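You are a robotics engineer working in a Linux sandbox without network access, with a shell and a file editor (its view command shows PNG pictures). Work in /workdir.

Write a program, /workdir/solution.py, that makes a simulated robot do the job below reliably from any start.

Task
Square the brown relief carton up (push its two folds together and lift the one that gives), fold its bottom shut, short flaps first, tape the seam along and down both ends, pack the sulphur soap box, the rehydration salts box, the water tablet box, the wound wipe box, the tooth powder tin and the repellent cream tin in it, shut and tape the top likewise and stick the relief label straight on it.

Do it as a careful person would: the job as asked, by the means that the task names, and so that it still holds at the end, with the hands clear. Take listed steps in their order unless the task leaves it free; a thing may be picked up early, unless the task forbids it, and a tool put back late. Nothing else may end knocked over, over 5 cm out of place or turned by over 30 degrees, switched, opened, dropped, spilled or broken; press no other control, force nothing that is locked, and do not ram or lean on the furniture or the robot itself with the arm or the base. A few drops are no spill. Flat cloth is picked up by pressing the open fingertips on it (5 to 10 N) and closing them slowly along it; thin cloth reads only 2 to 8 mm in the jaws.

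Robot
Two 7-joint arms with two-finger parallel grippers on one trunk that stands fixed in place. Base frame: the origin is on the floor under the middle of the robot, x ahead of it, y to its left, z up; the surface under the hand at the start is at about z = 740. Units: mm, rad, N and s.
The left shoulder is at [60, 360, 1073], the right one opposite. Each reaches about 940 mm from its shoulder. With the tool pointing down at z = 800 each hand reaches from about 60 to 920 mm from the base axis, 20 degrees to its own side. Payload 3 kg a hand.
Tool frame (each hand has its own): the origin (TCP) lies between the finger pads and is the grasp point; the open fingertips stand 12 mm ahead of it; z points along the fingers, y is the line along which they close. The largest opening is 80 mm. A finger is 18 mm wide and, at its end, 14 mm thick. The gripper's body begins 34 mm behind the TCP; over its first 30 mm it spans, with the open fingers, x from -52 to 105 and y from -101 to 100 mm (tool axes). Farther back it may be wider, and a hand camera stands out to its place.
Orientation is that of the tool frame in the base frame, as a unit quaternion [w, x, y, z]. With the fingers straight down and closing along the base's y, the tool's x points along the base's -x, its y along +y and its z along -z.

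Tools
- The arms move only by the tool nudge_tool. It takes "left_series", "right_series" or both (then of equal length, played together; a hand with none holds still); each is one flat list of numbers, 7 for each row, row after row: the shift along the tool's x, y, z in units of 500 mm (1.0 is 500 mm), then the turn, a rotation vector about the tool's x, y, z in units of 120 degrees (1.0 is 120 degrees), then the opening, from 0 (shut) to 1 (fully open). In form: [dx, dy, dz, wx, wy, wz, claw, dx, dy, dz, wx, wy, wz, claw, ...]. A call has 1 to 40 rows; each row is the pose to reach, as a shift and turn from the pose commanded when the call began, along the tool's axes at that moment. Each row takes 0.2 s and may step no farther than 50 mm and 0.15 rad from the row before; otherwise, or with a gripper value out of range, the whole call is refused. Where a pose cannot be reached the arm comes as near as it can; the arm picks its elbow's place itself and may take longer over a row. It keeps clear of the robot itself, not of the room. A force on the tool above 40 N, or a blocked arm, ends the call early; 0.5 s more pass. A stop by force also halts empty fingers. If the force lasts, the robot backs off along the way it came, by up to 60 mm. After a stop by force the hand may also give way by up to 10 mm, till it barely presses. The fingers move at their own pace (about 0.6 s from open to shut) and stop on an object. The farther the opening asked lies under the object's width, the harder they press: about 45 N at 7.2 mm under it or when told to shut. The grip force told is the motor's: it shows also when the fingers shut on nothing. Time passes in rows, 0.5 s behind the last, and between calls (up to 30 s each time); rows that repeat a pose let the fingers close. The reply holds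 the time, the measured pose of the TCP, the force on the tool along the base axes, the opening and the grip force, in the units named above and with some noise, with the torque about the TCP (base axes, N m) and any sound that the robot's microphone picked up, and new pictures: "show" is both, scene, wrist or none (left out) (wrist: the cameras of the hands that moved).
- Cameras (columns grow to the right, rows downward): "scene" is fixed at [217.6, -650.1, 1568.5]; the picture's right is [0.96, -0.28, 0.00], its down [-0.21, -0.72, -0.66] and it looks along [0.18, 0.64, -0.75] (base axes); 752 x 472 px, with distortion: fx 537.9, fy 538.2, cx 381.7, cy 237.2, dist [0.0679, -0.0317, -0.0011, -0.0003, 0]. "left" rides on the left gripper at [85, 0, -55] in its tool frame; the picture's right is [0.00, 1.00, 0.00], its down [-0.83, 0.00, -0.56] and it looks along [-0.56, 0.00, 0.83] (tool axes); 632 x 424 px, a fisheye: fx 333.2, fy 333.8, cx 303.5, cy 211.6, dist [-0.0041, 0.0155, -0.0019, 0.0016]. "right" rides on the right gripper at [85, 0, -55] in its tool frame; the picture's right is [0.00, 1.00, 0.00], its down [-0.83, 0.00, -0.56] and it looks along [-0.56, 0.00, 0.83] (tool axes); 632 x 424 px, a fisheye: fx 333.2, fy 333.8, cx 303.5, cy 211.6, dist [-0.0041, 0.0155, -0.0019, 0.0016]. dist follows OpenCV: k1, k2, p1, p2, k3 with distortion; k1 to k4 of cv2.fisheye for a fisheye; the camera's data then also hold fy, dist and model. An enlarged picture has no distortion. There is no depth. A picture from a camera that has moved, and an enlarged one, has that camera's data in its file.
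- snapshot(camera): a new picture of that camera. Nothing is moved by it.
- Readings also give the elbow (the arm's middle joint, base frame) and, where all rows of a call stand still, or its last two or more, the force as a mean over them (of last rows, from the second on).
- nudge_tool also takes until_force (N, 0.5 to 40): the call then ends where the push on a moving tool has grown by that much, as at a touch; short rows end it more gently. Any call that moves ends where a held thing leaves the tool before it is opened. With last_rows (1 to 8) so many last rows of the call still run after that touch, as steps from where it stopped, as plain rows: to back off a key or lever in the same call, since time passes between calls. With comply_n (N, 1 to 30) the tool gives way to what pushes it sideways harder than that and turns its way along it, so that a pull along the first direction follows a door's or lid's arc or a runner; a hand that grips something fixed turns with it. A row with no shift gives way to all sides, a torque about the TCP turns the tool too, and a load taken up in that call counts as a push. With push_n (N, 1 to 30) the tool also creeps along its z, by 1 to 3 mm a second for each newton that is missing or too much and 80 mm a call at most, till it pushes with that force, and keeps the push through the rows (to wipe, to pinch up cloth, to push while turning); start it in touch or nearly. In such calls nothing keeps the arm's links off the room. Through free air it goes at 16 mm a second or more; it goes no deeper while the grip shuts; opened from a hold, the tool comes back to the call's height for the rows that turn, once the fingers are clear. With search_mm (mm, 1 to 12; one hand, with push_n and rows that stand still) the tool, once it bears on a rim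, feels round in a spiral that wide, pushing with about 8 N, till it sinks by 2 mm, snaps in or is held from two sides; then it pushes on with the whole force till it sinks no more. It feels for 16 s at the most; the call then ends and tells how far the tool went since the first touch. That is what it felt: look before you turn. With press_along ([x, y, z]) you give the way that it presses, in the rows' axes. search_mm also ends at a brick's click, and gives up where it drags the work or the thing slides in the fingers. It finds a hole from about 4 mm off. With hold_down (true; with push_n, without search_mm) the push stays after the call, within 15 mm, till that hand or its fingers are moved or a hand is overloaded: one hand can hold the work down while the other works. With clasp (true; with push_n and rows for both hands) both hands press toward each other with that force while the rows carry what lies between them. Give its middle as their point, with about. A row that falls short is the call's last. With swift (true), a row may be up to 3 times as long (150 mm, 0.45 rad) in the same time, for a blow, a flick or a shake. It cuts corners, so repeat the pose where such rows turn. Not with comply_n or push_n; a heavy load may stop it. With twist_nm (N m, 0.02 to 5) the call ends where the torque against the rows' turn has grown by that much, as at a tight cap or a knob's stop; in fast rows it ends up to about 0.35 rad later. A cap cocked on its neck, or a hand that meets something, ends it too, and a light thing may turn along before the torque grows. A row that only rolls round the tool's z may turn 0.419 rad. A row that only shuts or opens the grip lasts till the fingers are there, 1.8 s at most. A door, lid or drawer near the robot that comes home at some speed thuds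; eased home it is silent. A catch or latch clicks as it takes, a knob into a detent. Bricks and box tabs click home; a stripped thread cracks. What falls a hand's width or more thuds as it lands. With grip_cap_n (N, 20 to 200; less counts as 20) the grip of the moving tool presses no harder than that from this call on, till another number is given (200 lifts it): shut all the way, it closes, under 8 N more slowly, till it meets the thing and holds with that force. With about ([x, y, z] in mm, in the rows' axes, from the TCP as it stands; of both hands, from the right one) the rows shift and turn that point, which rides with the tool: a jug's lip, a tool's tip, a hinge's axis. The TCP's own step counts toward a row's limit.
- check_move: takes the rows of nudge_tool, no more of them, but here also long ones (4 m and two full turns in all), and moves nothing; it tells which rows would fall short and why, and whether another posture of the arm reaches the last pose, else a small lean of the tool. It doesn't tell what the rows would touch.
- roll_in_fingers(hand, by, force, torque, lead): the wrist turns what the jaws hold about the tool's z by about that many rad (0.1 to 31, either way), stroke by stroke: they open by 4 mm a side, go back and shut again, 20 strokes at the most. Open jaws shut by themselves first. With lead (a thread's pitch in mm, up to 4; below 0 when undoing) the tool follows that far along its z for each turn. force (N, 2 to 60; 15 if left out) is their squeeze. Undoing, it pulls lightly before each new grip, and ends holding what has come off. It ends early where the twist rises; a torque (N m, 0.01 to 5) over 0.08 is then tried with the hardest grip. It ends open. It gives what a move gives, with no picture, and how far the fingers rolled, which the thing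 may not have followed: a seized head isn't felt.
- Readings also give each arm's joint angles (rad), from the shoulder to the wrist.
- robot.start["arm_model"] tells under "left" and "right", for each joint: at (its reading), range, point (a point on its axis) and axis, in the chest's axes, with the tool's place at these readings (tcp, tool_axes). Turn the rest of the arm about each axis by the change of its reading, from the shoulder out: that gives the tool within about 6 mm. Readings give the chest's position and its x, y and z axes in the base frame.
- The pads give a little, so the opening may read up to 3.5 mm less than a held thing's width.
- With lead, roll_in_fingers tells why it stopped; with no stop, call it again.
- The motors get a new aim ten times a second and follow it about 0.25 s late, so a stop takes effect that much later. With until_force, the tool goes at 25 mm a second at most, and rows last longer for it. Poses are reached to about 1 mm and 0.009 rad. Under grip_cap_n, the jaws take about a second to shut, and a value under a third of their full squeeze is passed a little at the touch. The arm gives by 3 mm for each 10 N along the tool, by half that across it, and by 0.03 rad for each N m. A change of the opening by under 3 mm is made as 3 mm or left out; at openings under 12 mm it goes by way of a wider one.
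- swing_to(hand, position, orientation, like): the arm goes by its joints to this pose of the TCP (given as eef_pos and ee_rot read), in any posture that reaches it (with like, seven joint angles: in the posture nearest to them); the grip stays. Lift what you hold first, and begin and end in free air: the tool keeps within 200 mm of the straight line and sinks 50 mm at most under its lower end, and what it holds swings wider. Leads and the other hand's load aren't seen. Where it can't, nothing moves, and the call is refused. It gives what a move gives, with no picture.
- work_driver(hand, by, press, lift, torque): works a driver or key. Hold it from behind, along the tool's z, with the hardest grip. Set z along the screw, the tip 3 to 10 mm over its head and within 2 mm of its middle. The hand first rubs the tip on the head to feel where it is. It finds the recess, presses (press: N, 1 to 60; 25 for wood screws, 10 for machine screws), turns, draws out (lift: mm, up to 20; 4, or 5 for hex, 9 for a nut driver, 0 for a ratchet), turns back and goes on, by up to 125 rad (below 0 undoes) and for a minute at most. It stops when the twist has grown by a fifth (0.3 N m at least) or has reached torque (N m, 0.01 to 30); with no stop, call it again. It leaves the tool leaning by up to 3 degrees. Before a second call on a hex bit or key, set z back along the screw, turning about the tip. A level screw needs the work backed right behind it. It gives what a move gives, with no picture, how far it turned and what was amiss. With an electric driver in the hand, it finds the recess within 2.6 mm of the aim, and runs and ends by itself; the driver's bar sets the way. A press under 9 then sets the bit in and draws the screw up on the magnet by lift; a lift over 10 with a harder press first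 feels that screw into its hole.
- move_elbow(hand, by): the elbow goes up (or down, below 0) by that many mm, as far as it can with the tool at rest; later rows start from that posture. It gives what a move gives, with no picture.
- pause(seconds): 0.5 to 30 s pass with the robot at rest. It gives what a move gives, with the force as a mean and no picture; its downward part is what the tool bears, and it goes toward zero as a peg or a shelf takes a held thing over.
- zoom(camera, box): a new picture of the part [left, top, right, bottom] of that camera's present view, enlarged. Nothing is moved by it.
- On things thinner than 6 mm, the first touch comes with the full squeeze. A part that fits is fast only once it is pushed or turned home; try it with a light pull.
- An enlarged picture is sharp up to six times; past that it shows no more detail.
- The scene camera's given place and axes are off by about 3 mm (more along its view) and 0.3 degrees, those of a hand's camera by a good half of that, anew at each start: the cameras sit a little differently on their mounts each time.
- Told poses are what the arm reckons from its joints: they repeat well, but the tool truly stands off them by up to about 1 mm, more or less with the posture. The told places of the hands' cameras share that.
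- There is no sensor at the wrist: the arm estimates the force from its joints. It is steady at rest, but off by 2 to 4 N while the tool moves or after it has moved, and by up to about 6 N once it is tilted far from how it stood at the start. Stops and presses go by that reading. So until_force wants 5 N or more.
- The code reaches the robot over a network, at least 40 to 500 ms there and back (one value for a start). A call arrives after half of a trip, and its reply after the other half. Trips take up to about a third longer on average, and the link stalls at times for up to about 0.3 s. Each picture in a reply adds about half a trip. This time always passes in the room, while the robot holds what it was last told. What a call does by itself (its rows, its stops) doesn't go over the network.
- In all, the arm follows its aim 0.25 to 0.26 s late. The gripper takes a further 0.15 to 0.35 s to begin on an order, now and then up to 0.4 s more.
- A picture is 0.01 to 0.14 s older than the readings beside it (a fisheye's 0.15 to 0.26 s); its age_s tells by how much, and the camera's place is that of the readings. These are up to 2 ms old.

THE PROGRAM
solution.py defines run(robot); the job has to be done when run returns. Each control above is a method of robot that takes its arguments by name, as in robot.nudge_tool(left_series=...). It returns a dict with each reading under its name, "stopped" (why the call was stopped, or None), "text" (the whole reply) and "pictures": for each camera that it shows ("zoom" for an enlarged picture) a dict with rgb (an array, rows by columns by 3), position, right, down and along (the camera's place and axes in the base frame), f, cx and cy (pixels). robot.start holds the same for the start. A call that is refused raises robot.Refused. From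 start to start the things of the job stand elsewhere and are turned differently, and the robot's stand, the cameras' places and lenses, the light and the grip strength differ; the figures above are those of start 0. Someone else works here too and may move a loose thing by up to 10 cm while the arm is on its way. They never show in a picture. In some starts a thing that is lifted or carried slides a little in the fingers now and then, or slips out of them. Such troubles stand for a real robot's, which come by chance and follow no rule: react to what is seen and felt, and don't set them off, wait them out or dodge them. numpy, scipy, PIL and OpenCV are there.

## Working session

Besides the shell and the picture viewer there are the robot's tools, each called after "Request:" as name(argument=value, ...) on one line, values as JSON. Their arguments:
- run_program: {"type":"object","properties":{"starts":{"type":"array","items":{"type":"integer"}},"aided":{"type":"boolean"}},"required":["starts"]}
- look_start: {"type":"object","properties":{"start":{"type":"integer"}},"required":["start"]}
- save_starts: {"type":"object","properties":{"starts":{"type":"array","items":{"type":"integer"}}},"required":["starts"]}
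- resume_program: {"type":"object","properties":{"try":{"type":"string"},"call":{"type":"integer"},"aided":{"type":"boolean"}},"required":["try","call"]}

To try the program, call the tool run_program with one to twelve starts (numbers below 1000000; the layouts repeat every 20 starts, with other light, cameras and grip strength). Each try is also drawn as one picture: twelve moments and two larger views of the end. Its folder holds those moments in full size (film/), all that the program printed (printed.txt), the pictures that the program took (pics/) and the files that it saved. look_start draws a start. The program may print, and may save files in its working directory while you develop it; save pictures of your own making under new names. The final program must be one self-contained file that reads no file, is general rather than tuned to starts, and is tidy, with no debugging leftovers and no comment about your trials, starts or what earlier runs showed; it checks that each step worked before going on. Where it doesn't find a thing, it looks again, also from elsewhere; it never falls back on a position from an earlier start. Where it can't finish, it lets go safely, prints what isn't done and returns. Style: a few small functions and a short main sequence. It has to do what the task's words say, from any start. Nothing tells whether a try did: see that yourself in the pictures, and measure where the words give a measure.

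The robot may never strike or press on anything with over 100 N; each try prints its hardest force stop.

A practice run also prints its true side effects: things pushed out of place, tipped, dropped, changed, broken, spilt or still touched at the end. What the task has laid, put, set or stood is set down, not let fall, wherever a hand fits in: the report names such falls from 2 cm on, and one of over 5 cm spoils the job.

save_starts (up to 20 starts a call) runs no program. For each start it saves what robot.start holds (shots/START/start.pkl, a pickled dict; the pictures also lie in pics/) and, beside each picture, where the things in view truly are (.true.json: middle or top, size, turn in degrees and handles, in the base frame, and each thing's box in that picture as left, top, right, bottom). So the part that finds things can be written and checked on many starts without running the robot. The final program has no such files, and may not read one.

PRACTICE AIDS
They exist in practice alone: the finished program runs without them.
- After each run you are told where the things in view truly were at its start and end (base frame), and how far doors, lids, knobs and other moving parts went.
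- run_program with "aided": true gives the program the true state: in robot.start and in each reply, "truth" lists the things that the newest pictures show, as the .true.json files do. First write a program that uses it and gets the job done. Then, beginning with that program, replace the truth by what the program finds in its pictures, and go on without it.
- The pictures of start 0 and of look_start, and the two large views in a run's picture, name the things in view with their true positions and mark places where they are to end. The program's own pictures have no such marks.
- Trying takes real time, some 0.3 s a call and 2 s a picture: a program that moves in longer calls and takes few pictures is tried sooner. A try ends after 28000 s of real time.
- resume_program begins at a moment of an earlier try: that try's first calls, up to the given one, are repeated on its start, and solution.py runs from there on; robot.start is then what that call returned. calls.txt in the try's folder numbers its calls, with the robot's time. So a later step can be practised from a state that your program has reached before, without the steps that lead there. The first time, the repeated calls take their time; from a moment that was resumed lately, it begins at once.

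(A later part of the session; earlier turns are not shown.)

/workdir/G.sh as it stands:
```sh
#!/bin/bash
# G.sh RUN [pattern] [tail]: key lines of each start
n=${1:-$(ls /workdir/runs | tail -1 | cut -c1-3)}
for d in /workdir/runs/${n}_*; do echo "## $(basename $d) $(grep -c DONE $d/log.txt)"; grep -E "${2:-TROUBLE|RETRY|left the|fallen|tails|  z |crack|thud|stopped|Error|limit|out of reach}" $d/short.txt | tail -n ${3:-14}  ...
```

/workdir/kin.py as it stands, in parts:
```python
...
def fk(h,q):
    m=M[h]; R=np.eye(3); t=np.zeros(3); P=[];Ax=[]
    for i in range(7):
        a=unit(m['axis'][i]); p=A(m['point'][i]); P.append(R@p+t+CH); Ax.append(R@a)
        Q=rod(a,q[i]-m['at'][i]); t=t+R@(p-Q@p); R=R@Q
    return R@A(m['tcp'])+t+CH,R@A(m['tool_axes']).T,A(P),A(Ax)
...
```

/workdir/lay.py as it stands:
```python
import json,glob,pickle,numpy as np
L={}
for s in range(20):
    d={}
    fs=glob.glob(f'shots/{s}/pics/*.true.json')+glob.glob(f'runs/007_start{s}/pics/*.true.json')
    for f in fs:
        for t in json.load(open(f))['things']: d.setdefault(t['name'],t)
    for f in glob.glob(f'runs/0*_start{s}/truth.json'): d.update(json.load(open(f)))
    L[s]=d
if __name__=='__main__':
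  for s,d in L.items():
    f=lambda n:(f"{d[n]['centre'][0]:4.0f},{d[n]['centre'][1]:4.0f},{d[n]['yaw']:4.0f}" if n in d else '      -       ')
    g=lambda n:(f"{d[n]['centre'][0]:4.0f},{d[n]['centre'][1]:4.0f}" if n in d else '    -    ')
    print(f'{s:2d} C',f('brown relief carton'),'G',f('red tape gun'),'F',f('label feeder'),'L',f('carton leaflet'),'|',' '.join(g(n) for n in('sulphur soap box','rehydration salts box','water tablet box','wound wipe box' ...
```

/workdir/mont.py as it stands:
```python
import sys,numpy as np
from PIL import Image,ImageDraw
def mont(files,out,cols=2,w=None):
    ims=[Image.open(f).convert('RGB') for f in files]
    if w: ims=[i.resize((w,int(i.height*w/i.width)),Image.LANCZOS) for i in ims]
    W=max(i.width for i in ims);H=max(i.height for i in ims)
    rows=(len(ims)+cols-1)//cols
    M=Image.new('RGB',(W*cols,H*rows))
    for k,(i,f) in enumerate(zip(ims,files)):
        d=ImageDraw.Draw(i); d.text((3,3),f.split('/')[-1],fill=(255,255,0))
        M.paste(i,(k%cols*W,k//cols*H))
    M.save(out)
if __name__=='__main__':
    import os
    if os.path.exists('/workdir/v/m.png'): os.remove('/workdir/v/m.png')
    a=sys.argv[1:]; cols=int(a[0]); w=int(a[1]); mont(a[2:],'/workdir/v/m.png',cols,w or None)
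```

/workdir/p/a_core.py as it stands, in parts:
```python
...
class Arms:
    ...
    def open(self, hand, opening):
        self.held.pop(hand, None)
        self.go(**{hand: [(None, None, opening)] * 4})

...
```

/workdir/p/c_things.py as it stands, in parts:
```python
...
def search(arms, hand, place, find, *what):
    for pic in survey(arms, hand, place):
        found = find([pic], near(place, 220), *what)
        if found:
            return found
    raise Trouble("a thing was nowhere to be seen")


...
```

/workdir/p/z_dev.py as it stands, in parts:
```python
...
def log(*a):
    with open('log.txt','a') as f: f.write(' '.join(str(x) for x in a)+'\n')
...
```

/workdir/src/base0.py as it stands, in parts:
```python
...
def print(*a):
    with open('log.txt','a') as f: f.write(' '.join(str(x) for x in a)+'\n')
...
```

```bash
cd /workdir && ./G.sh 113 "edges|TROUBLE|RETRY|REFUSED|left the|TEXT|stopped|Error" 12 | cut -c1-260; cat off.py | head -40; python3 t_spot.py
```

```text
## 113_start13 0
TROUBLE 20 a thing was nowhere to be seen ['__init__:664', 'find_things:687', 'search:598']
## 113_start14 0
   154 TEXT ['heard: snap']
   331 TEXT ['heard: rip, snap, rip, snap, rip']
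   333 TEXT ['heard: rip, rip']
   335 TEXT ['heard: rip, rip']
   339 TEXT ['heard: rip']
   342 TEXT ['heard: rip, rip']
   343 TEXT ['heard: snap, rip']
   346 TEXT ['heard: snap']
   394 TEXT ['left hand out of reach, approached as far as the arm can: row 11 (row 11: joint 5, 6 at its end (1 is at the shoulder); short by 21.0 mm and 0.122 rad)']
RETRY 394 a pose was out of reach ['stick_label:1385', 'carton_views:615', 'look_round:607']
   397 TEXT ['left hand out of reach, approached as far as the arm can: row 2 (row 2: joint 5, 6 at its end (1 is at the shoulder); short by 19.0 mm and 0.105 rad)']
TROUBLE 397 a pose was out of reach ['steps:1527', 'attempt:1432', 'find_box:632', 'carton_views:615', 'look_round:607', 'check:31']
## 113_start15 0
TROUBLE 24 a thing was nowhere to be seen ['__init__:664', 'find_things:687', 'search:598']
## 113_start16 1
   130 TEXT ['heard: rip']
   132 TEXT ['heard: rip, rip']
   134 TEXT ['heard: rip, rip']
   138 TEXT ['heard: rip']
   141 TEXT ['heard: rip, rip']
   145 TEXT ['heard: snap']
   346 TEXT ['heard: rip, snap, rip']
   348 TEXT ['heard: rip, rip']
   350 TEXT ['heard: rip, rip']
   354 TEXT ['heard: rip']
   357 TEXT ['heard: rip, rip, snap, rip']
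   361 TEXT ['heard: snap']
## 113_start17 0
   129 TEXT ['heard: rip']
   130 TEXT ['heard: rip']
   134 TEXT ['heard: snap']
   155 TEXT ['the right forearm leant on something, up to 6 N']
   230 TEXT ['right hand out of reach, approached as far as the arm can: row 2 (row 2: the arm would meet the other arm; short by 29.0 mm and 0.0 rad)']
RETRY 230 a pose was out of reach ['pack:1314', 'grab:1211', 'travel:256']
   241 TEXT ['right hand out of reach, approached as far as the arm can: row 2 (row 2: the arm would meet the other arm; short by 29.0 mm and 0.0 rad)']
RETRY 241 a pose was out of reach ['pack:1314', 'grab:1211', 'travel:256']
   252 TEXT ['right hand out of reach, approached as far as the arm can: row 2 (row 2: the arm would meet the other arm; short by 29.0 mm and 0.0 rad)']
RETRY 252 a pose was out of reach ['pack:1314', 'grab:1211', 'travel:256']
   263 TEXT ['right hand out of reach, approached as far as the arm can: row 2 (row 2: the arm would meet the other arm; short by 28.0 mm and 0.0 rad)']
TROUBLE 263 a pose was out of reach ['steps:1527', 'attempt:1435', 'pack:1314', 'grab:1211', 'travel:256', 'check:31']
## 113_start18 0
edges 420.0 -912.0 356.0 878.0 open (535,-169,0.0) park (620,-679,0.0) spot (550,-224,33.0) worth 43
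REFUSED 116 swing_to right it found no way there; nothing moved
   116 TEXT ['right hand out of reach, approached as far as the arm can: row 12 (row 12: the arm is stretched; short by 14.0 mm and 0.052 rad)']
   117 TEXT ['right hand out of reach, approached as far as the arm can: row 1 (row 1: the arm is stretched; short by 6.0 mm and 0.0 rad)']
RETRY 117 a pose was out of reach ['tape_shut:1125', 'use_gun:1017']
RETRY 148 a thing was nowhere to be seen ['tape_shut:1125', 'use_gun:1007', 'take_gun:927', 'search:598']
RETRY 176 a thing was nowhere to be seen ['tape_shut:1125', 'use_gun:1007', 'take_gun:927', 'search:598']
TROUBLE 203 a thing was nowhere to be seen ['steps:1527', 'attempt:1435', 'tape_shut:1125', 'use_gun:1007', 'take_gun:927', 'search:598']
## 113_start19 0
edges 420.0 -912.0 356.0 882.0 open (535,-217,0.0) park (620,-727,0.0) spot (550,-227,33.0) worth 16
66[109] r[575,-747,795] F[-2,0,0] w0.0 q[-0.4,0.7,-0.2,1.9,0.9,0.4,-1.4] in row 6 (right hand): the held thing left the tool; the commanded pose is now the measured one
RETRY 122 stopped in row 20 (left hand): the force on the tool passed its limit at 42 N (the readings are from after the stop); the commanded pose is now the measured one ['square_up:763', 'touched:206']
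   132 TEXT ['heard: thud']
RETRY 137 the carton did not stay square ['square_up:767', 'find_tube:623']
REFUSED 209 swing_to right it found no way there; nothing moved
   209 TEXT ['right hand out of reach, approached as far as the arm can: row 12 (row 12: the arm is stretched; short by 31.0 mm and 0.122 rad)']
   210 TEXT ['right hand out of reach, approached as far as the arm can: row 1 (row 1: the arm is stretched; short by 6.0 mm and 0.0 rad)']
RETRY 210 a pose was out of reach ['tape_shut:1125', 'use_gun:1017']
RETRY 241 a thing was nowhere to be seen ['tape_shut:1125', 'use_gun:1007', 'take_gun:927', 'search:598']
RETRY 269 a thing was nowhere to be seen ['tape_shut:1125', 'use_gun:1007', 'take_gun:927', 'search:598']
TROUBLE 296 a thing was nowhere to be seen ['steps:1527', 'attempt:1435', 'tape_shut:1125', 'use_gun:1007', 'take_gun:927', 'search:598']
"""offline: the program's code plus loaders for a run's pictures"""
import glob,json,pickle,time,sys
exec(''.join(open(f).read() for f in sorted(glob.glob('/workdir/p/[a-y]_*.py'))))
def short(*a): print(*a)
from PIL import Image
def load(run,name):
    d=glob.glob(f'/workdir/runs/{run}*')[0]; 
    return loadf(f'{d}/pics/{name}.png',d)
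def loadf(f,d):
    pic=json.load(open(f[:-4]+'.json')); pic['rgb']=np.array(Image.open(f).convert('RGB')); h=f[:-4].split('_')[-1]
    sq=pickle.load(open(d+'/bench.pkl','rb'))[0]
    axes=np.array([pic["right"], pic["down"], pic["along"]]); pic['position']=np.array(pic['position'])
    return dict(pic, axes=Rotation.from_rotvec(sq[h]).as_matrix().T @ axes, opening=80,rgb=cv2.GaussianBlur(np.float32(pic["rgb"] * sq['gain'][h]), (0, 0), 0.7))
def overlay(views,solids,k=1.4):
    ims=[]
    for v in views:
        im=np.uint8(np.clip(k*cv2.cvtColor(cv2.merge([v.hue,v.sat,v.val]),cv2.COLOR_HSV2BGR),0,255))
        for s in solids: cv2.drawContours(im,cv2.findContours(v.cover([s]),cv2.RETR_LIST,cv2.CHAIN_APPROX_NONE)[0],-1,(255,0,255),1)
        ims.append(im)
    return np.hstack(ims)
CASES=[('106_start7',(175,179,183),(700,-220)),('106_start7',(304,308,312),(640,-350)),('100_start5',(86,90,95),(560,-600)),('100_start7',(172,176,180),(330,-790)),('100_start10',(391,396,400),(700,-290))]
import os
def last3(run,n):
    d=glob.glob(f'/workdir/runs/{run}*')[0]; return sorted(glob.glob(d+'/pics/*_right.png'))
 0 f220 lab[541.0, 164.0]  [480, -136] [120, 1, 26, 7, 140]  [480, -136] [120, 1, 26, 7, 140]
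 1 f220 lab[453.0, 59.0]  [460, -271] [23, 21, 46, 31, 120]  [460, -271] [23, 21, 46, 31, 120]
 2 f370 lab[655.0, -25.0]  [500, -255] [14, 42, 14, 103, 10]  [500, -255] [14, 42, 14, 103, 10]
 3 f220 lab[516.0, 116.0]  [470, -214] [65, -3, 34, 5, 130]  [470, -214] [65, -3, 34, 5, 130]
 4 f320 lab[639.0, 122.0]  [510, -198] [53, 30, 76, 97, 70]  [510, -198] [53, 30, 76, 97, 70]
 5 f370 lab[682.0, 171.0]  [520, -139] [91, 40, 70, 143, 30]  [520, -139] [91, 40, 70, 143, 30]
 6 f320 lab[639.0, 7.0]  [460, -273] [21, 23, 48, 143, 20]  [460, -273] [21, 23, 48, 143, 20]
 7 f220 lab[516.0, 116.0]  [470, -214] [65, -3, 34, 5, 130]  [470, -214] [65, -3, 34, 5, 130]
 8 f220 lab[516.0, -34.0]  [440, -294] [14, 27, 9, 35, 100]  [460, -304] [-5, 46, -2, 15, 120]
 9 f320 lab[616.0, 66.0]  [500, -234] [31, 32, 42, 75, 60]  [500, -234] [31, 32, 42, 75, 60]
10 f270 lab[586.0, 12.0]  [480, -258] [23, 28, 31, 83, 90]  [480, -258] [23, 28, 31, 83, 90]
11 f220 lab[516.0, 66.0]  [460, -264] [29, 16, 43, 15, 120]  [460, -264] [29, 16, 43, 15, 120]
12 f220 lab[508.0, 59.0]  [470, -261] [26, 22, 23, 53, 130]  [470, -261] [26, 22, 23, 53, 130]
13 f320 lab[628.0, 98.0]  [500, -232] [32, 32, 83, 75, 60]  [500, -232] [32, 32, 83, 75, 60]
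14 f320 lab[634.0, 172.0]  [510, -118] [114, 35, 60, 65, 70]  [510, -118] [114, 35, 60, 65, 70]
15 f320 lab[626.0, -37.0]  [460, -277] [18, 25, 24, 115, 20]  [460, -277] [18, 25, 24, 115, 20]
16 f370 lab[666.0, 116.0]  [520, -214] [34, 44, 74, 105, 30]  [520, -214] [34, 44, 74, 105, 30]
17 f220 lab[516.0, 16.0]  [450, -284] [17, 24, 23, 25, 110]  [460, -284] [12, 31, 18, 15, 120]
18 f420 lab[716.0, 16.0]  [550, -224] [8, 76, 24, 125, 10]  [550, -224] [8, 76, 24, 125, 10]
19 f420 lab[744.0, 12.0]  [550, -218] [12, 74, 11, 125, 10]  [550, -218] [12, 74, 11, 125, 10]
```

```bash
cd /workdir && grep -n -B6 -A3 "meet the other" runs/124*/log.txt | cut -c1-250 | head -40; echo; grep -n -B5 -A3 "meet the other" runs/112_start8/log.txt | cut -c1-250 | head -40; grep -l "meet the other" runs/11[2-9]*/log.txt runs/12*/log.txt
```

```text
94-169[492] r[500,-301,833] F[0,1,8] 
95-170[499] l[454,-231,859] F[-1,3,5] 
96-171[503] l[454,-231,848] F[0,4,16] 
97-172[504] r[512,-322,957] F[0,-1,-2] 
98-RETRY 172 a pose was out of reach ['fold_top:907']
99-173[507] l[454,-232,1041] F[0,0,0] 
100:   173 TEXT ['left hand out of reach, approached as far as the arm can: row 11 (row 11: the arm would meet the other arm; short by 20.0 mm and 0.0 rad)']
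101-174[509] r[513,-323,1089] F[-1,-1,-1] 
102-175[512] l[346,-77,1226] F[1,0,0] r[475,-486,1226] F[-1,1,0] 
103-176[514] l[345,-77,1226] F[1,0,0] r[475,-486,1226] F[0,1,0] 
--
110-183[550] r[505,-308,831] F[0,1,7] 
111-184[557] l[457,-238,858] F[0,1,2] 
112-185[561] l[457,-238,848] F[1,4,15] 
113-186[563] r[516,-330,957] F[1,-2,0] 
114-RETRY 186 a pose was out of reach ['fold_top:907']
115-187[566] l[457,-238,1040] F[0,0,1] 
116:   187 TEXT ['left hand out of reach, approached as far as the arm can: row 11 (row 11: the arm would meet the other arm; short by 6.0 mm and 0.0 rad)']
117-188[568] r[517,-330,1090] F[-1,0,0] 
118-189[570] l[347,-87,1227] F[1,-1,0] r[477,-495,1226] F[0,0,-1] 
119-190[572]S l[348,-87,1226] F[1,0,0] 
--
127-198[610] r[481,-317,830] F[0,-2,6] 
128-199[618] l[431,-245,856] F[0,1,1] 
129-200[621] l[431,-245,848] F[-1,3,14] 
130-201[624] r[496,-337,957] F[0,-1,-1] 
131-RETRY 201 a pose was out of reach ['fold_top:907']
132-202[626] l[431,-246,1041] F[0,0,1] 
133:   202 TEXT ['left hand out of reach, approached as far as the arm can: row 11 (row 11: the arm would meet the other arm; short by 5.0 mm and 0.0 rad)']
134-203[628] r[495,-338,1089] F[1,-2,0] 
135-204[631] l[325,-95,1226] F[1,0,0] r[454,-503,1226] F[1,0,-3] 
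136-205[632]S l[324,-94,1227] F[1,0,0] 

219-157[443]S r[442,-517,1227] F[1,0,0] q[-0.4,-0.4,-0.0,2.1,0.2,1.6,-2.1] 
220-158[444] l[312,-109,1227] F[1,-1,-1] q[0.7,-0.3,0.3,2.0,0.1,1.1,0.1] r[442,-517,1228] F[1,0,0] q[-0.4,-0.4,-0.0,2.1,0.2,1.6,-2.1] 
221-  fit@158 carton (444,-292,33.5) [1, -1, 0, 1, 0] 0.98 | C[390,-210,787] y33 t90 I[443,-291,748]
222->> open its top @158
223-159[447] l[401,-226,1047] F[1,0,0] q[0.8,0.4,0.3,1.7,-0.2,1.0,0.2] r[486,-357,1035] F[1,0,0] q[-0.1,-0.3,0.0,2.5,0.1,1.0,-2.3] 
224:   159 TEXT ['left hand out of reach, approached as far as the arm can: row 7 (row 7: the arm would meet the other arm; short by 13.0 mm and 0.0 rad)']
225-RETRY 159 a pose was out of reach ['splay_long_flaps:876']
226-160[448] l[401,-226,1048] F[2,1,-1] q[0.8,0.4,0.3,1.7,-0.2,1.0,0.2] 
227:   160 TEXT ['left hand out of reach, approached as far as the arm can: row 1 (row 1: the arm would meet the other arm; short by 14.0 mm and 0.0 rad)']
228-161[449] r[487,-357,1090] F[1,0,-1] q[-0.1,-0.3,0.0,2.4,0.1,1.2,-2.3] 
229-162[452] l[316,-109,1227] F[1,1,0] q[0.7,-0.3,0.3,2.0,0.1,1.1,0.1] r[444,-517,1226] F[1,0,0] q[-0.3,-0.4,-0.2,2.1,0.2,1.6,-2.0] 
230-163[452] l[315,-109,1227] F[0,1,-1] q[0.7,-0.3,0.3,2.0,0.1,1.1,0.1] r[444,-517,1226] F[1,0,0] q[-0.3,-0.4,-0.2,2.1,0.2,1.6,-2.0] 
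runs/112_start8/log.txt
runs/113_start17/log.txt
runs/124_start12/log.txt
```

```bash
cd /workdir && sed -n '/^> grab @22/,/RETRY 230/p' runs/113_start17/log.txt | cut -c1-230 | tail -22; grep -n "fit@[0-9] " runs/113_start17/log.txt | cut -c1-150; grep edges runs/113_start17/log.txt
```

```text
> grab @224 sulphur soap box
225[596] l[466,-222,1009] F[0,0,-1] q[1.0,0.7,-0.1,1.2,0.0,1.5,1.5] 
226[600]S l[450,541,1100] F[1,-2,0] q[-0.4,-0.4,-0.0,2.4,-0.0,1.1,-0.4] 
227[601] l[450,540,1101] F[1,0,-1] q[-0.4,-0.4,-0.0,2.4,-0.0,1.1,-0.4] 
228[602] r[450,-539,1100] F[1,0,1] q[-0.4,-0.4,-0.0,2.4,-0.0,1.1,-0.4] 
229[606]S r[272,216,1010] F[3,-1,1] q[1.3,0.4,0.0,1.7,-0.5,1.3,-1.5] 
230[608] r[272,216,962] F[1,0,1] q[0.9,0.5,0.5,1.8,-0.7,1.3,-1.3] 
   230 TEXT ['right hand out of reach, approached as far as the arm can: row 2 (row 2: the arm would meet the other arm; short by 29.0 mm and 0.0 rad)']
RETRY 230 a pose was out of reach ['pack:1314', 'grab:1211', 'travel:256']
11:  fit@8 carton (385,-175,0.2)  0.96 | C[387,-175,742] y-90 t0 I[347,-175,838] kw 178
12:  fit@8 gun (429,-597,2.2)  0.95 | 
13:  fit@8 relief label (515,17,0.0)  0.80 | [516,16,815] y-90 t0
14:  fit@8 soap (296,211,-4.6)  0.78 | [297,211,754] y-5 t0
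15:  fit@8 salts (501,221,-16.6)  0.50 | [501,220,756] y-17 t0
edges 220.0 -912.0 356.0 670.0 open (390,-223,0.0) park (420,-733,0.0) spot (450,-283,33.0) worth 53
```

```bash
cd /workdir && cat > t_col.py <<'EOF'
import re,glob,sys
import numpy as np
import kin
rows=[]
for f in glob.glob('runs/1[01]*/log.txt')+glob.glob('runs/09*/log.txt'):
    L=open(f).read().split('\n')
    for i,l in enumerate(L):
        m=re.search(r' r\[(-?\d+),(-?\d+),(-?\d+)\] F\[[^\]]*\](?: w[\d.]+)? q(\[[^\]]*\])',l)
        if not m: continue
        p=np.array([int(m[k]) for k in (1,2,3)])
        if np.hypot(p[0]-60,p[1]-360)<345 and p[2]<1000:
            q=np.array(eval(m[4])); c,R,P,Ax=kin.fk('right',q)
            wr=p-207*R[:,2]; cam=p+R@[105,0,-50]; 
            d=lambda v: np.hypot(v[0]-60,v[1]-360)
            bad='meet' in L[i+1]
            rows.append((round(min(d(wr),999)),round(d(cam)),round(min(d(p+R@[0,s*101,-50]) for s in(1,-1))),p.tolist(),R[:,2].round(2).tolist(),bad,f.split('/')[1]))
for r in sorted(rows)[:30]: print(*r)
EOF
python3 t_col.py
```

```text
154 318 215 [272, 216, 961] [0.37, -0.34, -0.86] True 113_start17
154 318 215 [272, 216, 962] [0.37, -0.34, -0.86] True 113_start17
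154 318 215 [272, 216, 962] [0.37, -0.34, -0.86] True 113_start17
155 319 216 [273, 216, 962] [0.37, -0.34, -0.86] True 113_start17
197 298 175 [231, 250, 762] [0.01, -0.03, -1.0] False 097_start11
197 298 175 [231, 250, 763] [0.01, -0.03, -1.0] False 097_start11
200 303 186 [234, 251, 854] [0.0, -0.04, -1.0] False 097_start11
201 301 178 [233, 248, 853] [0.02, -0.02, -1.0] False 112_start11
201 301 179 [234, 248, 852] [0.02, -0.02, -1.0] False 112_start11
201 303 186 [234, 250, 853] [0.0, -0.04, -1.0] False 097_start11
205 302 184 [231, 250, 788] [-0.03, -0.03, -1.0] False 097_start11
207 299 177 [230, 250, 789] [-0.03, -0.01, -1.0] False 112_start11
212 305 190 [230, 249, 762] [-0.05, 0.0, -1.0] False 112_start11
212 305 190 [230, 249, 762] [-0.05, 0.0, -1.0] False 112_start11
226 330 211 [269, 256, 788] [0.07, 0.05, -1.0] False 097_start11
227 330 212 [268, 256, 762] [0.01, -0.03, -1.0] False 097_start11
228 331 213 [269, 256, 762] [0.01, -0.03, -1.0] False 097_start11
230 332 208 [276, 263, 852] [0.02, -0.05, -1.0] False 112_start11
230 332 208 [276, 263, 852] [0.02, -0.05, -1.0] False 112_start11
233 282 139 [276, 274, 788] [-0.02, -0.05, -1.0] False 097_start11
233 283 140 [276, 274, 762] [0.02, 0.04, -1.0] False 097_start11
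233 283 140 [276, 274, 762] [0.02, 0.04, -1.0] False 097_start11
235 286 141 [274, 274, 762] [-0.03, -0.0, -1.0] False 112_start11
235 286 142 [274, 273, 762] [-0.03, -0.0, -1.0] False 112_start11
235 286 142 [274, 273, 787] [-0.03, -0.0, -1.0] False 112_start11
235 288 143 [274, 273, 980] [-0.02, -0.01, -1.0] False 112_start11
238 328 201 [268, 256, 788] [0.0, 0.06, -1.0] False 112_start11
238 329 203 [268, 256, 763] [-0.04, -0.03, -1.0] False 112_start11
238 329 203 [268, 256, 763] [-0.04, -0.03, -1.0] False 112_start11
239 329 193 [252, 212, 762] [-0.02, -0.05, -1.0] False 112_start12
```

```bash
cd /workdir && cat > t_cut.py <<'EOF'
import re,glob,sys
for run in sys.argv[1:]:
  for f in sorted(glob.glob(f'runs/{run}_*/log.txt')):
    s=open(f).read()
    for part in s.split('> stroke')[1:]:
        part=part.split('fit@')[0]
        if '  z ' not in part: continue
        L=part.split('  z ')[1].split('\n'); out=[]; cur=''
        for l in L:
            if 'TEXT' in l: cur+=re.sub(r".*heard: |'\]",'',l).replace('rip','r').replace('snap','S').replace(', ','')
            if 'rep' in l: out.append(cur or '-'); cur=''
        print(f.split('/')[1],L[0],'|',' '.join(out[:2]),'|',' '.join(out[2:]),'| after:',cur)
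EOF
python3 t_cut.py 112 113; sed -n '/> stroke/,/fit@/p' runs/112_start8/log.txt | cut -c1-200 | grep -B12 -A6 "limit" | head -40
```

```text
112_start10 3.2 10.9 23.9 | r r | - - - S | after: 
112_start10 -0.1 10.6 24.2 | r rSr | - - - S | after: 
112_start11 -0.5 6.1 43.3 | r r | - - - S | after: 
112_start11 -1.5 6.1 43.7 | r r | SrSrSr | after: S
112_start12 3.6 12.3 20.9 | - rr | - - - S | after: 
112_start12 2.2 12.4 21.2 | - rrSr | - - - S | after: 
112_start3 4.0 11.0 24.2 | r r | - - - S | after: 
112_start3 2.2 10.8 24.2 | - rr | Sr | after: S
112_start5 0.1 6.6 38.5 | - rr | - - - S | after: 
112_start5 -3.6 6.7 39.3 | r r | Sr | after: S
112_start6 -0.7 7.1 37.2 | r r | - - - S | after: 
112_start6 -2.2 7.1 37.1 | r r | - - - S | after: 
112_start7 1.2 6.8 38.0 | r r | - - - S | after: 
112_start7 -0.1 6.8 38.7 | r r | Sr | after: SrS
112_start8 -1.2 8.7 29.7 | r r | - - - S | after: 
112_start8 -1.1 8.6 30.8 | r rSr | - - - S | after: 
112_start8 -2.7 8.7 30.1 | r rSr | - - SrSrSr | after: S
113_start14 3.3 11.2 22.9 | - rr | - - - S | after: 
113_start14 1.3 11.3 22.7 | - rr | Sr | after: S
113_start16 3.7 10.9 24.3 | - rr | - - - S | after: 
113_start16 1.5 10.8 24.4 | - rrSr | - - - S | after: 
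113_start17 1.1 8.9 29.1 | r r | - - - S | after: 
330[889] r[231,-435,922] F[-6,-4,-1] w25.1 q[-1.0,0.2,0.2,2.6,0.4,1.7,-1.0] 
     rep [-7.1  0.7 -1.1] 25.1 29.8
331[890] r[242,-426,936] F[-6,-3,-1] w25.4 q[-1.0,0.1,0.2,2.6,0.4,1.8,-0.9] 
     rep [-6.8  1.6 -0.6] 25.4 29.9
332[892] r[252,-419,946] F[-4,-2,-2] w25.7 q[-1.0,0.1,0.2,2.6,0.4,1.8,-0.8] 
     rep [-4.6  0.7 -1.5] 25.7 30.4
333[893] r[261,-414,953] F[-7,-3,0] w25.7 q[-1.0,0.0,0.2,2.6,0.4,1.8,-0.7] 
   333 TEXT ['heard: snap']
     rep [-7.4  1.3 -0.5] 25.7 30.1
334[896] r[289,-395,1050] F[0,0,-2] w22.0 q[-1.0,-0.2,0.4,2.5,0.5,2.0,-0.1] 
335[898] l[372,-86,964] F[1,1,-1] q[0.3,0.0,0.6,2.5,-0.1,0.3,0.1] 
336[901] r[477,-580,972] F[-1,-1,4] w30.7 q[-0.9,0.7,0.3,1.5,0.3,2.1,0.4] 
337[903] r[437,-628,950] F[0,0,-4] w22.0 q[-1.0,0.2,0.3,2.1,0.1,1.3,-0.2] in row 9 (right hand): the force on the tool passed its limit at 54 N (the readings are from after the stop); the commande
338[906] l[373,-86,1090] F[0,1,-2] q[0.3,-0.2,0.6,2.3,0.2,0.7,-0.1] r[438,-628,1040] F[1,-1,-4] w22.0 q[-1.0,0.1,0.3,2.0,0.1,1.5,-0.3] 
339[908] r[438,-828,1040] F[0,0,-4] w22.0 q[-1.1,0.5,0.2,1.3,-0.1,1.8,-0.4] 
340[912] r[389,-671,792] F[1,0,-1] w22.0 q[-1.1,0.4,0.4,2.5,1.2,0.1,-1.9] 
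341[913] r[389,-671,775] F[1,-2,4] w22.0 q[-1.2,0.4,0.5,2.5,1.2,0.0,-2.0] 
342[917] r[388,-671,774] F[1,0,0] q[-1.2,0.4,0.5,2.5,1.2,0.0,-2.0] 
RETRY 342 stopped in row 9 (right hand): the force on the tool passed its limit at 54 N (the readings are from after the stop); the commanded pose is now the measured one ['tape_shut:1125', 'use_gun:1
343[918] l[373,-86,1090] F[1,1,0] q[0.3,-0.2,0.6,2.3,0.2,0.6,-0.1] 
344[922] r[389,-672,1086] F[1,-1,-2] q[-1.1,-0.4,0.2,2.5,0.4,0.9,-1.1] 
345[925] l[316,-109,1227] F[2,1,-2] q[0.4,-0.3,0.6,2.0,0.2,1.2,-0.0] r[445,-519,1224] F[1,0,0] q[-0.7,-0.4,0.2,2.1,0.3,1.6,-2.1] 
346[927]S l[316,-109,1227] F[2,1,0] q[1.1,-0.2,0.0,2.0,-0.0,1.1,0.1] 
347[928] l[316,-109,1227] F[2,1,0] q[1.1,-0.2,0.0,2.0,-0.0,1.1,0.1] r[445,-518,1224] F[0,0,-1] q[-0.7,-0.4,0.2,2.1,0.3,1.6,-2.1] 
  fit@347 carton (444,-292,35.5) [0, 101, 101, 102, 100] 0.98 | C[387,-212,787] y35 t90 I[443,-291,748] ftf 90 ktf 90 ltf 90
```

```bash
cd /workdir && for s in 3 6 10 12; do grep -A14 "> take_label" runs/112_start$s/log.txt | cut -c1-150 | tail -9; done | head -40; ls runs/112_start3/pics | tail -8
```

```text
349[880]S l[416,115,967] F[2,-3,4] q[0.5,-0.3,0.2,2.8,-1.8,0.5,0.7] 
350[882] l[447,114,832] F[2,-4,5] q[0.5,0.2,0.2,2.6,-2.2,0.7,1.2] 
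351[883] l[469,114,832] F[1,0,4] q[0.5,0.3,0.1,2.5,-2.2,0.6,1.2] 
352[884] l[469,114,838] F[3,-3,3] q[0.5,0.2,0.1,2.5,-2.2,0.6,1.2] 
353[886] l[469,114,838] F[3,-3,3] q[0.5,0.2,0.1,2.5,-2.2,0.6,1.2] 
354[888] l[468,114,838] F[1,-1,3] w0.3 q[0.5,0.2,0.1,2.5,-2.2,0.6,1.2] 
355[892] l[482,115,938] F[2,-3,3] w0.3 q[0.4,-0.0,0.1,2.6,-2.0,0.4,0.8] 
356[893] l[482,115,938] F[2,-3,3] w0.3 q[0.4,-0.0,0.1,2.6,-2.0,0.4,0.8] 
> lay_label @356
449[1080]S l[543,30,968] F[-2,2,0] q[0.1,0.2,0.5,2.3,-2.0,0.3,0.6] 
450[1081] l[572,23,831] F[0,1,1] q[0.1,0.6,0.5,2.1,-2.4,0.5,0.9] 
451[1082] l[594,18,831] F[-2,2,1] q[0.1,0.6,0.5,2.1,-2.3,0.5,0.8] 
452[1084] l[593,18,838] F[-2,0,1] q[0.1,0.6,0.5,2.1,-2.3,0.5,0.8] 
453[1086] l[593,18,838] F[-2,1,1] q[0.1,0.6,0.5,2.1,-2.3,0.5,0.8] 
454[1087] l[594,18,838] F[-1,1,1] w0.2 q[0.1,0.6,0.5,2.1,-2.3,0.5,0.8] 
455[1092] l[606,15,938] F[-1,0,0] w0.2 q[0.1,0.4,0.4,2.1,-2.0,0.4,0.6] 
456[1092] l[606,15,938] F[-1,0,0] w0.2 q[0.1,0.4,0.4,2.1,-2.0,0.4,0.6] 
> lay_label @456
372[912]S l[487,-2,968] F[3,2,0] q[0.3,0.1,0.5,2.3,-1.5,0.7,0.6] 
373[914] l[517,3,832] F[2,1,0] q[0.3,0.5,0.5,2.2,-1.9,0.9,0.9] 
374[915] l[539,6,831] F[2,1,-1] q[0.3,0.5,0.5,2.2,-1.9,0.8,0.8] 
375[916] l[539,5,838] F[2,0,-1] q[0.3,0.5,0.5,2.2,-1.9,0.8,0.8] 
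376[918] l[539,5,838] F[2,0,-1] q[0.3,0.5,0.5,2.2,-1.9,0.8,0.8] 
377[919] l[539,5,838] F[2,1,-1] w0.4 q[0.3,0.5,0.5,2.2,-1.9,0.8,0.8] 
378[924] l[551,7,938] F[4,2,-3] w0.4 q[0.2,0.3,0.5,2.2,-1.7,0.7,0.6] 
379[924] l[551,7,937] F[4,2,-3] w0.4 q[0.2,0.3,0.5,2.2,-1.7,0.7,0.6] 
> lay_label @379
353[897]S l[409,55,968] F[1,-1,-2] q[0.6,-0.2,0.2,2.7,-1.6,0.6,0.7] 
354[900] l[439,57,832] F[0,0,0] q[0.5,0.3,0.2,2.5,-2.0,0.7,1.1] 
355[901] l[461,58,832] F[1,0,-1] q[0.5,0.3,0.2,2.5,-2.0,0.7,1.1] 
356[902] l[457,57,838] F[-7,0,1] q[0.5,0.3,0.2,2.5,-2.0,0.7,1.1] 
357[904] l[461,58,838] F[1,0,-1] q[0.5,0.3,0.2,2.5,-2.0,0.7,1.1] 
358[906] l[461,58,839] F[1,0,3] w0.4 q[0.5,0.3,0.2,2.5,-2.0,0.7,1.1] 
359[910] l[474,58,938] F[1,0,-1] w0.4 q[0.5,0.0,0.2,2.5,-1.8,0.5,0.8] 
360[911] l[474,58,938] F[1,0,-1] w0.4 q[0.5,0.0,0.2,2.5,-1.8,0.5,0.8] 
> lay_label @360
395_left.json
395_left.png
403_left.json
403_left.png
423_left.json
423_left.png
423_right.json
423_right.png
```

```bash
cd /workdir && ls runs/112_start3/pics | grep png | tail -6; python3 mont.py 2 632 $(for s in 3 6 10 12; do ls runs/112_start$s/pics/*_left.png | tail -2 | head -1; done)
```

```text
391_left.png
391_right.png
395_left.png
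403_left.png
423_left.png
423_right.png
```

View /workdir/v/m.png

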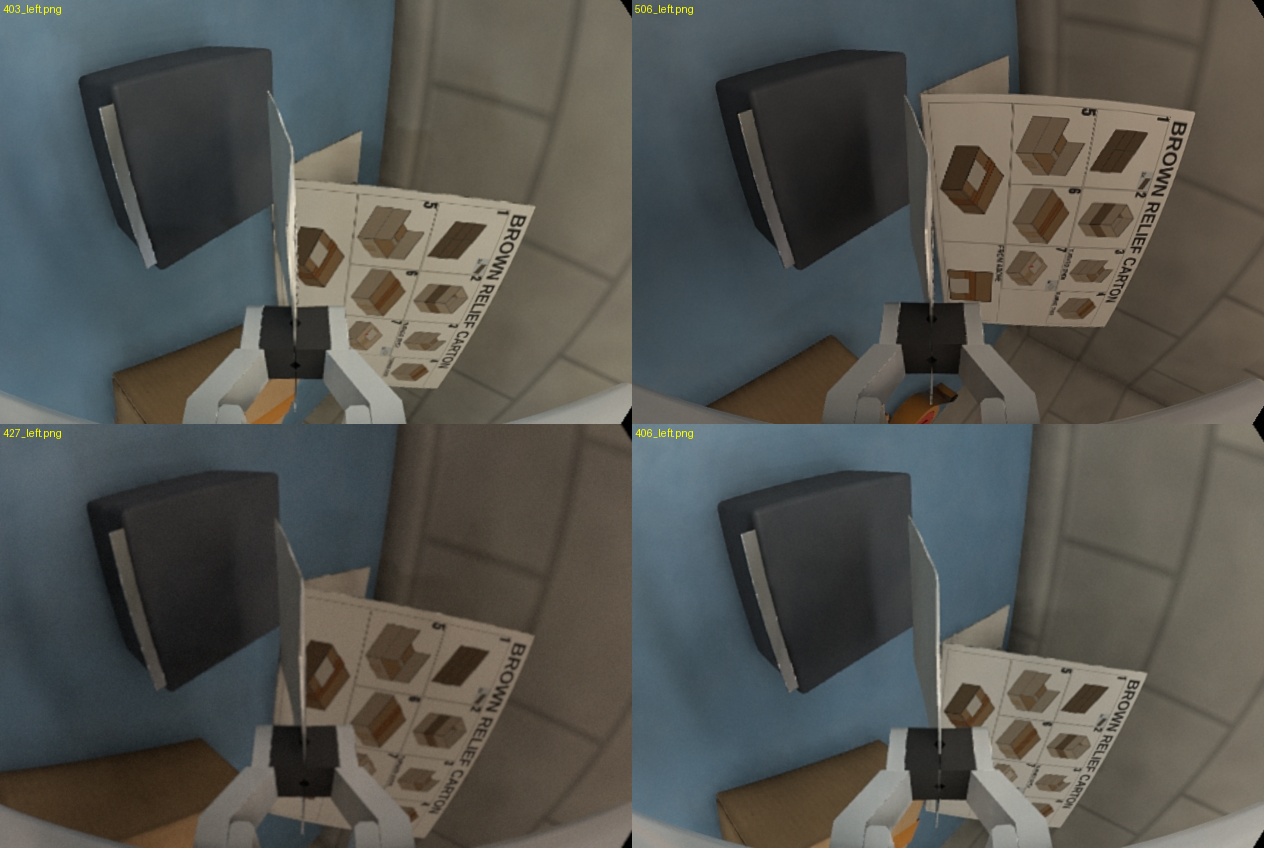

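```bash
cd /workdir && grep -H "wall \[" runs/11[4-9]_*/short.txt | cut -c1-150 | awk 'NR%1==0' | head -70
```

```text
runs/116_start16/short.txt:2 F [15.  6.] [-17.  -0.] z 13.8 15.9 wall [2.1] tilt 0 [489.0, -77.0, 742.0]
runs/116_start16/short.txt:4 F [16.  6.] [-17.  -1.] z 13.8 19.8 wall [3.2] tilt 0 [489.0, -76.0, 742.0]
runs/116_start16/short.txt:6 F [16.  7.] [-12.  -0.] z 13.8 26.6 wall [5.2] tilt 0 [489.0, -77.0, 742.0]
runs/116_start16/short.txt:8 F [16.  7.] [-13.  -1.] z 13.8 33.0 wall [7.2] tilt 0 [489.0, -77.0, 742.0]
runs/116_start16/short.txt:10 F [15.  6.] [-12.   0.] z 13.7 39.4 wall [9.5] tilt 0 [489.0, -77.0, 742.0]
runs/116_start16/short.txt:12 F [15.  6.] [-11.  -0.] z 13.7 45.7 wall [11.7] tilt 0 [490.0, -77.0, 742.0]
runs/116_start16/short.txt:14 F [13.  4.] [-10.  -0.] z 13.7 52.1 wall [13.7] tilt 0 [490.0, -78.0, 742.0]
runs/116_start16/short.txt:16 F [12.  5.] [-11.  -0.] z 13.7 58.9 wall [15.8] tilt 0 [490.0, -78.0, 742.0]
runs/116_start16/short.txt:18 F [11.  4.] [-9. -1.] z 13.7 65.3 wall [17.8] tilt 0 [490.0, -79.0, 742.0]
runs/116_start16/short.txt:20 F [10.  4.] [-10.   1.] z 13.9 72.0 wall [19.9] tilt 0 [490.0, -79.0, 742.0]
runs/117_start14/short.txt:(0, 0, 0) 2 F [18.  4.] [-16.   1.] z 14.8 16.7 wall [2.0] tilt 0 [435.0, 10.0, 742.0]
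runs/117_start14/short.txt:    5 F [16.  3.] [-15.   0.] z 14.7 23.1 wall [4.0] tilt 0 [435.0, 10.0, 742.0]
runs/117_start14/short.txt:(0, 8, 0) 2 F [15.  3.] [-16.   2.] z 14.8 16.9 wall [2.0] tilt 0 [435.0, 10.0, 742.0]
runs/117_start14/short.txt:    5 F [16.  2.] [-14.   0.] z 14.8 23.1 wall [2.0] tilt 1 [435.0, 10.0, 743.0]
runs/117_start14/short.txt:(0, 0, -6) 2 F [19.  5.] [-18.   2.] z 14.5 16.3 wall [2.0] tilt 0 [435.0, 10.0, 742.0]
runs/117_start14/short.txt:    5 F [18.  4.] [-16.   1.] z 14.5 23.3 wall [4.1] tilt 0 [434.0, 10.0, 742.0]
runs/117_start14/short.txt:(0, 8, -6) 2 F [17.  3.] [-18.   2.] z 14.6 16.2 wall [2.0] tilt 0 [434.0, 11.0, 742.0]
runs/117_start14/short.txt:    5 F [16.  2.] [-15.  -0.] z 14.6 23.4 wall [2.0] tilt 1 [434.0, 10.0, 744.0]
runs/117_start14/short.txt:(3, 0, 0) 2 F [27.  5.] [-24.   2.] z 14.7 16.6 wall [2.0] tilt 0 [434.0, 10.0, 742.0]
runs/117_start14/short.txt:    5 F [26.  5.] [-23.  -0.] z 14.7 23.3 wall [4.0] tilt 0 [434.0, 10.0, 742.0]
runs/117_start14/short.txt:(6, 0, 0) 2 F [32.  7.] [-33.   2.] z 14.7 16.8 wall [2.0] tilt 0 [434.0, 10.0, 742.0]
runs/117_start14/short.txt:    5 F [32.  6.] [-31.   2.] z 14.7 23.9 wall [4.1] tilt 0 [433.0, 10.0, 742.0]
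runs/117_start14/short.txt:(0, 8, 0, 15.5) 2 F [17.  3.] [-14.   2.] z 15.3 16.9 wall [2.0] tilt 0 [433.0, 10.0, 742.0]
runs/117_start14/short.txt:    5 F [17.  4.] [-13.  -0.] z 15.2 23.6 wall [2.0] tilt 1 [433.0, 10.0, 743.0]
runs/117_start14/short.txt:(4, 8, 0, 15.5) 2 F [27.  3.] [-28.   3.] z 15.2 16.8 wall [2.0] tilt 0 [433.0, 11.0, 742.0]
runs/117_start14/short.txt:    5 F [26.  3.] [-24.   2.] z 15.2 23.7 wall [4.1] tilt 0 [433.0, 10.0, 742.0]
```

```bash
cd /workdir && for d in runs/112_* runs/113_start1[46789]; do echo "# $d"; sed -n '/>> square/,/>> stand/p' $d/log.txt | grep -E "^[0-9]+\[[0-9]+\] l.* r\[" | sed 's/ q\[[^]]*\]//g' | sed -n '3,5p' | cut -c1-120; done
```

```text
# runs/112_start10
62[109] l[394,-109,754] F[-1,16,3] r[392,-537,758] F[0,-18,-2] 
63[117] l[394,-207,901] F[0,1,0] r[393,-419,934] F[0,-1,0] 
65[150] l[394,-161,858] F[1,-1,1] r[392,-474,908] F[-1,1,0] 
# runs/112_start11
46[89] l[392,-49,755] F[-1,17,4] r[390,-476,756] F[0,-20,0] 
47[97] l[392,-145,902] F[-1,5,-2] r[390,-358,933] F[0,-7,-2] 
49[130] l[392,-100,857] F[-2,-1,-1] r[390,-413,908] F[-1,0,1] 
# runs/112_start12
50[85] l[393,-57,754] F[-1,15,6] r[391,-484,757] F[-2,-18,-1] 
51[93] l[394,-154,901] F[0,3,0] r[392,-366,933] F[0,-3,0] 
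53[126] l[393,-108,856] F[2,1,1] r[392,-422,908] F[-1,1,0] 
# runs/112_start3
50[84] l[387,-1,754] F[-2,11,5] r[394,-428,758] F[-1,-17,-1] 
51[92] l[389,-97,901] F[1,4,-1] r[392,-311,933] F[2,-4,0] 
53[125] l[388,-52,857] F[1,-3,2] r[393,-366,908] F[0,0,0] 
# runs/112_start5
103[189] l[492,51,755] F[-3,15,4] r[485,-377,756] F[1,-17,3] 
104[197] l[489,-45,902] F[0,2,-2] r[487,-259,932] F[-3,-4,-1] 
106[230] l[491,0,858] F[0,-2,0] r[486,-315,907] F[0,1,-2] 
# runs/112_start6
46[84] l[434,-93,754] F[-2,17,6] r[438,-520,757] F[2,-18,-3] 
47[92] l[435,-190,901] F[-1,4,3] r[436,-401,933] F[0,-2,-2] 
49[125] l[434,-145,857] F[0,0,3] r[436,-458,908] F[0,0,-1] 
# runs/112_start7
54[95] l[387,2,755] F[2,15,4] r[393,-425,756] F[-1,-17,4] 
55[103] l[389,-95,901] F[3,5,1] r[392,-308,932] F[0,-3,0] 
57[136] l[388,-49,857] F[1,1,2] r[393,-363,908] F[-1,0,-1] 
# runs/112_start8
50[91] l[394,-150,756] F[0,15,4] r[392,-578,757] F[0,-19,-1] 
51[99] l[394,-247,902] F[-1,6,-1] r[391,-460,933] F[1,-7,0] 
53[132] l[393,-202,858] F[1,0,-1] r[392,-515,908] F[1,0,0] 
# runs/113_start14
50[111] l[429,129,754] F[0,13,4] r[436,-298,757] F[2,-15,3] 
51[115] l[427,131,781] F[1,1,1] r[435,-288,854] F[0,1,1] in row 19 (left hand): the force on the tool passed its limit a
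58[134] l[425,139,779] F[2,1,1] r[442,-317,780] F[1,1,-1] 
# runs/113_start16
66[135] l[487,42,754] F[-3,15,6] r[485,-385,756] F[1,-17,0] 
67[143] l[486,-56,900] F[0,2,2] r[485,-267,933] F[0,-2,0] 
69[177] l[487,-10,856] F[-1,0,3] r[485,-323,907] F[0,0,0] 
# runs/113_start17
54[95] l[391,-95,753] F[0,14,5] r[391,-523,756] F[1,-15,0] 
55[103] l[390,-192,899] F[1,5,-2] r[390,-406,933] F[0,-4,1] 
57[137] l[389,-147,855] F[1,0,-1] r[390,-461,908] F[1,0,2] 
# runs/113_start18
54[90] l[537,-43,754] F[-1,11,4] r[533,-470,756] F[1,-14,1] 
55[98] l[536,-140,901] F[1,-1,1] r[534,-353,932] F[0,-2,2] 
57[132] l[536,-94,856] F[2,-3,2] r[534,-408,908] F[0,-1,3] 
# runs/113_start19
121[199] l[532,-94,753] F[-2,13,5] r[536,-521,758] F[1,-15,-2] 
122[204] l[533,-93,787] F[-2,-1,2] r[536,-510,867] F[-1,2,-1] in row 20 (left hand): the force on the tool passed its li
129[221] l[535,-93,781] F[-1,-1,1] r[544,-551,781] F[-1,0,1] 
```

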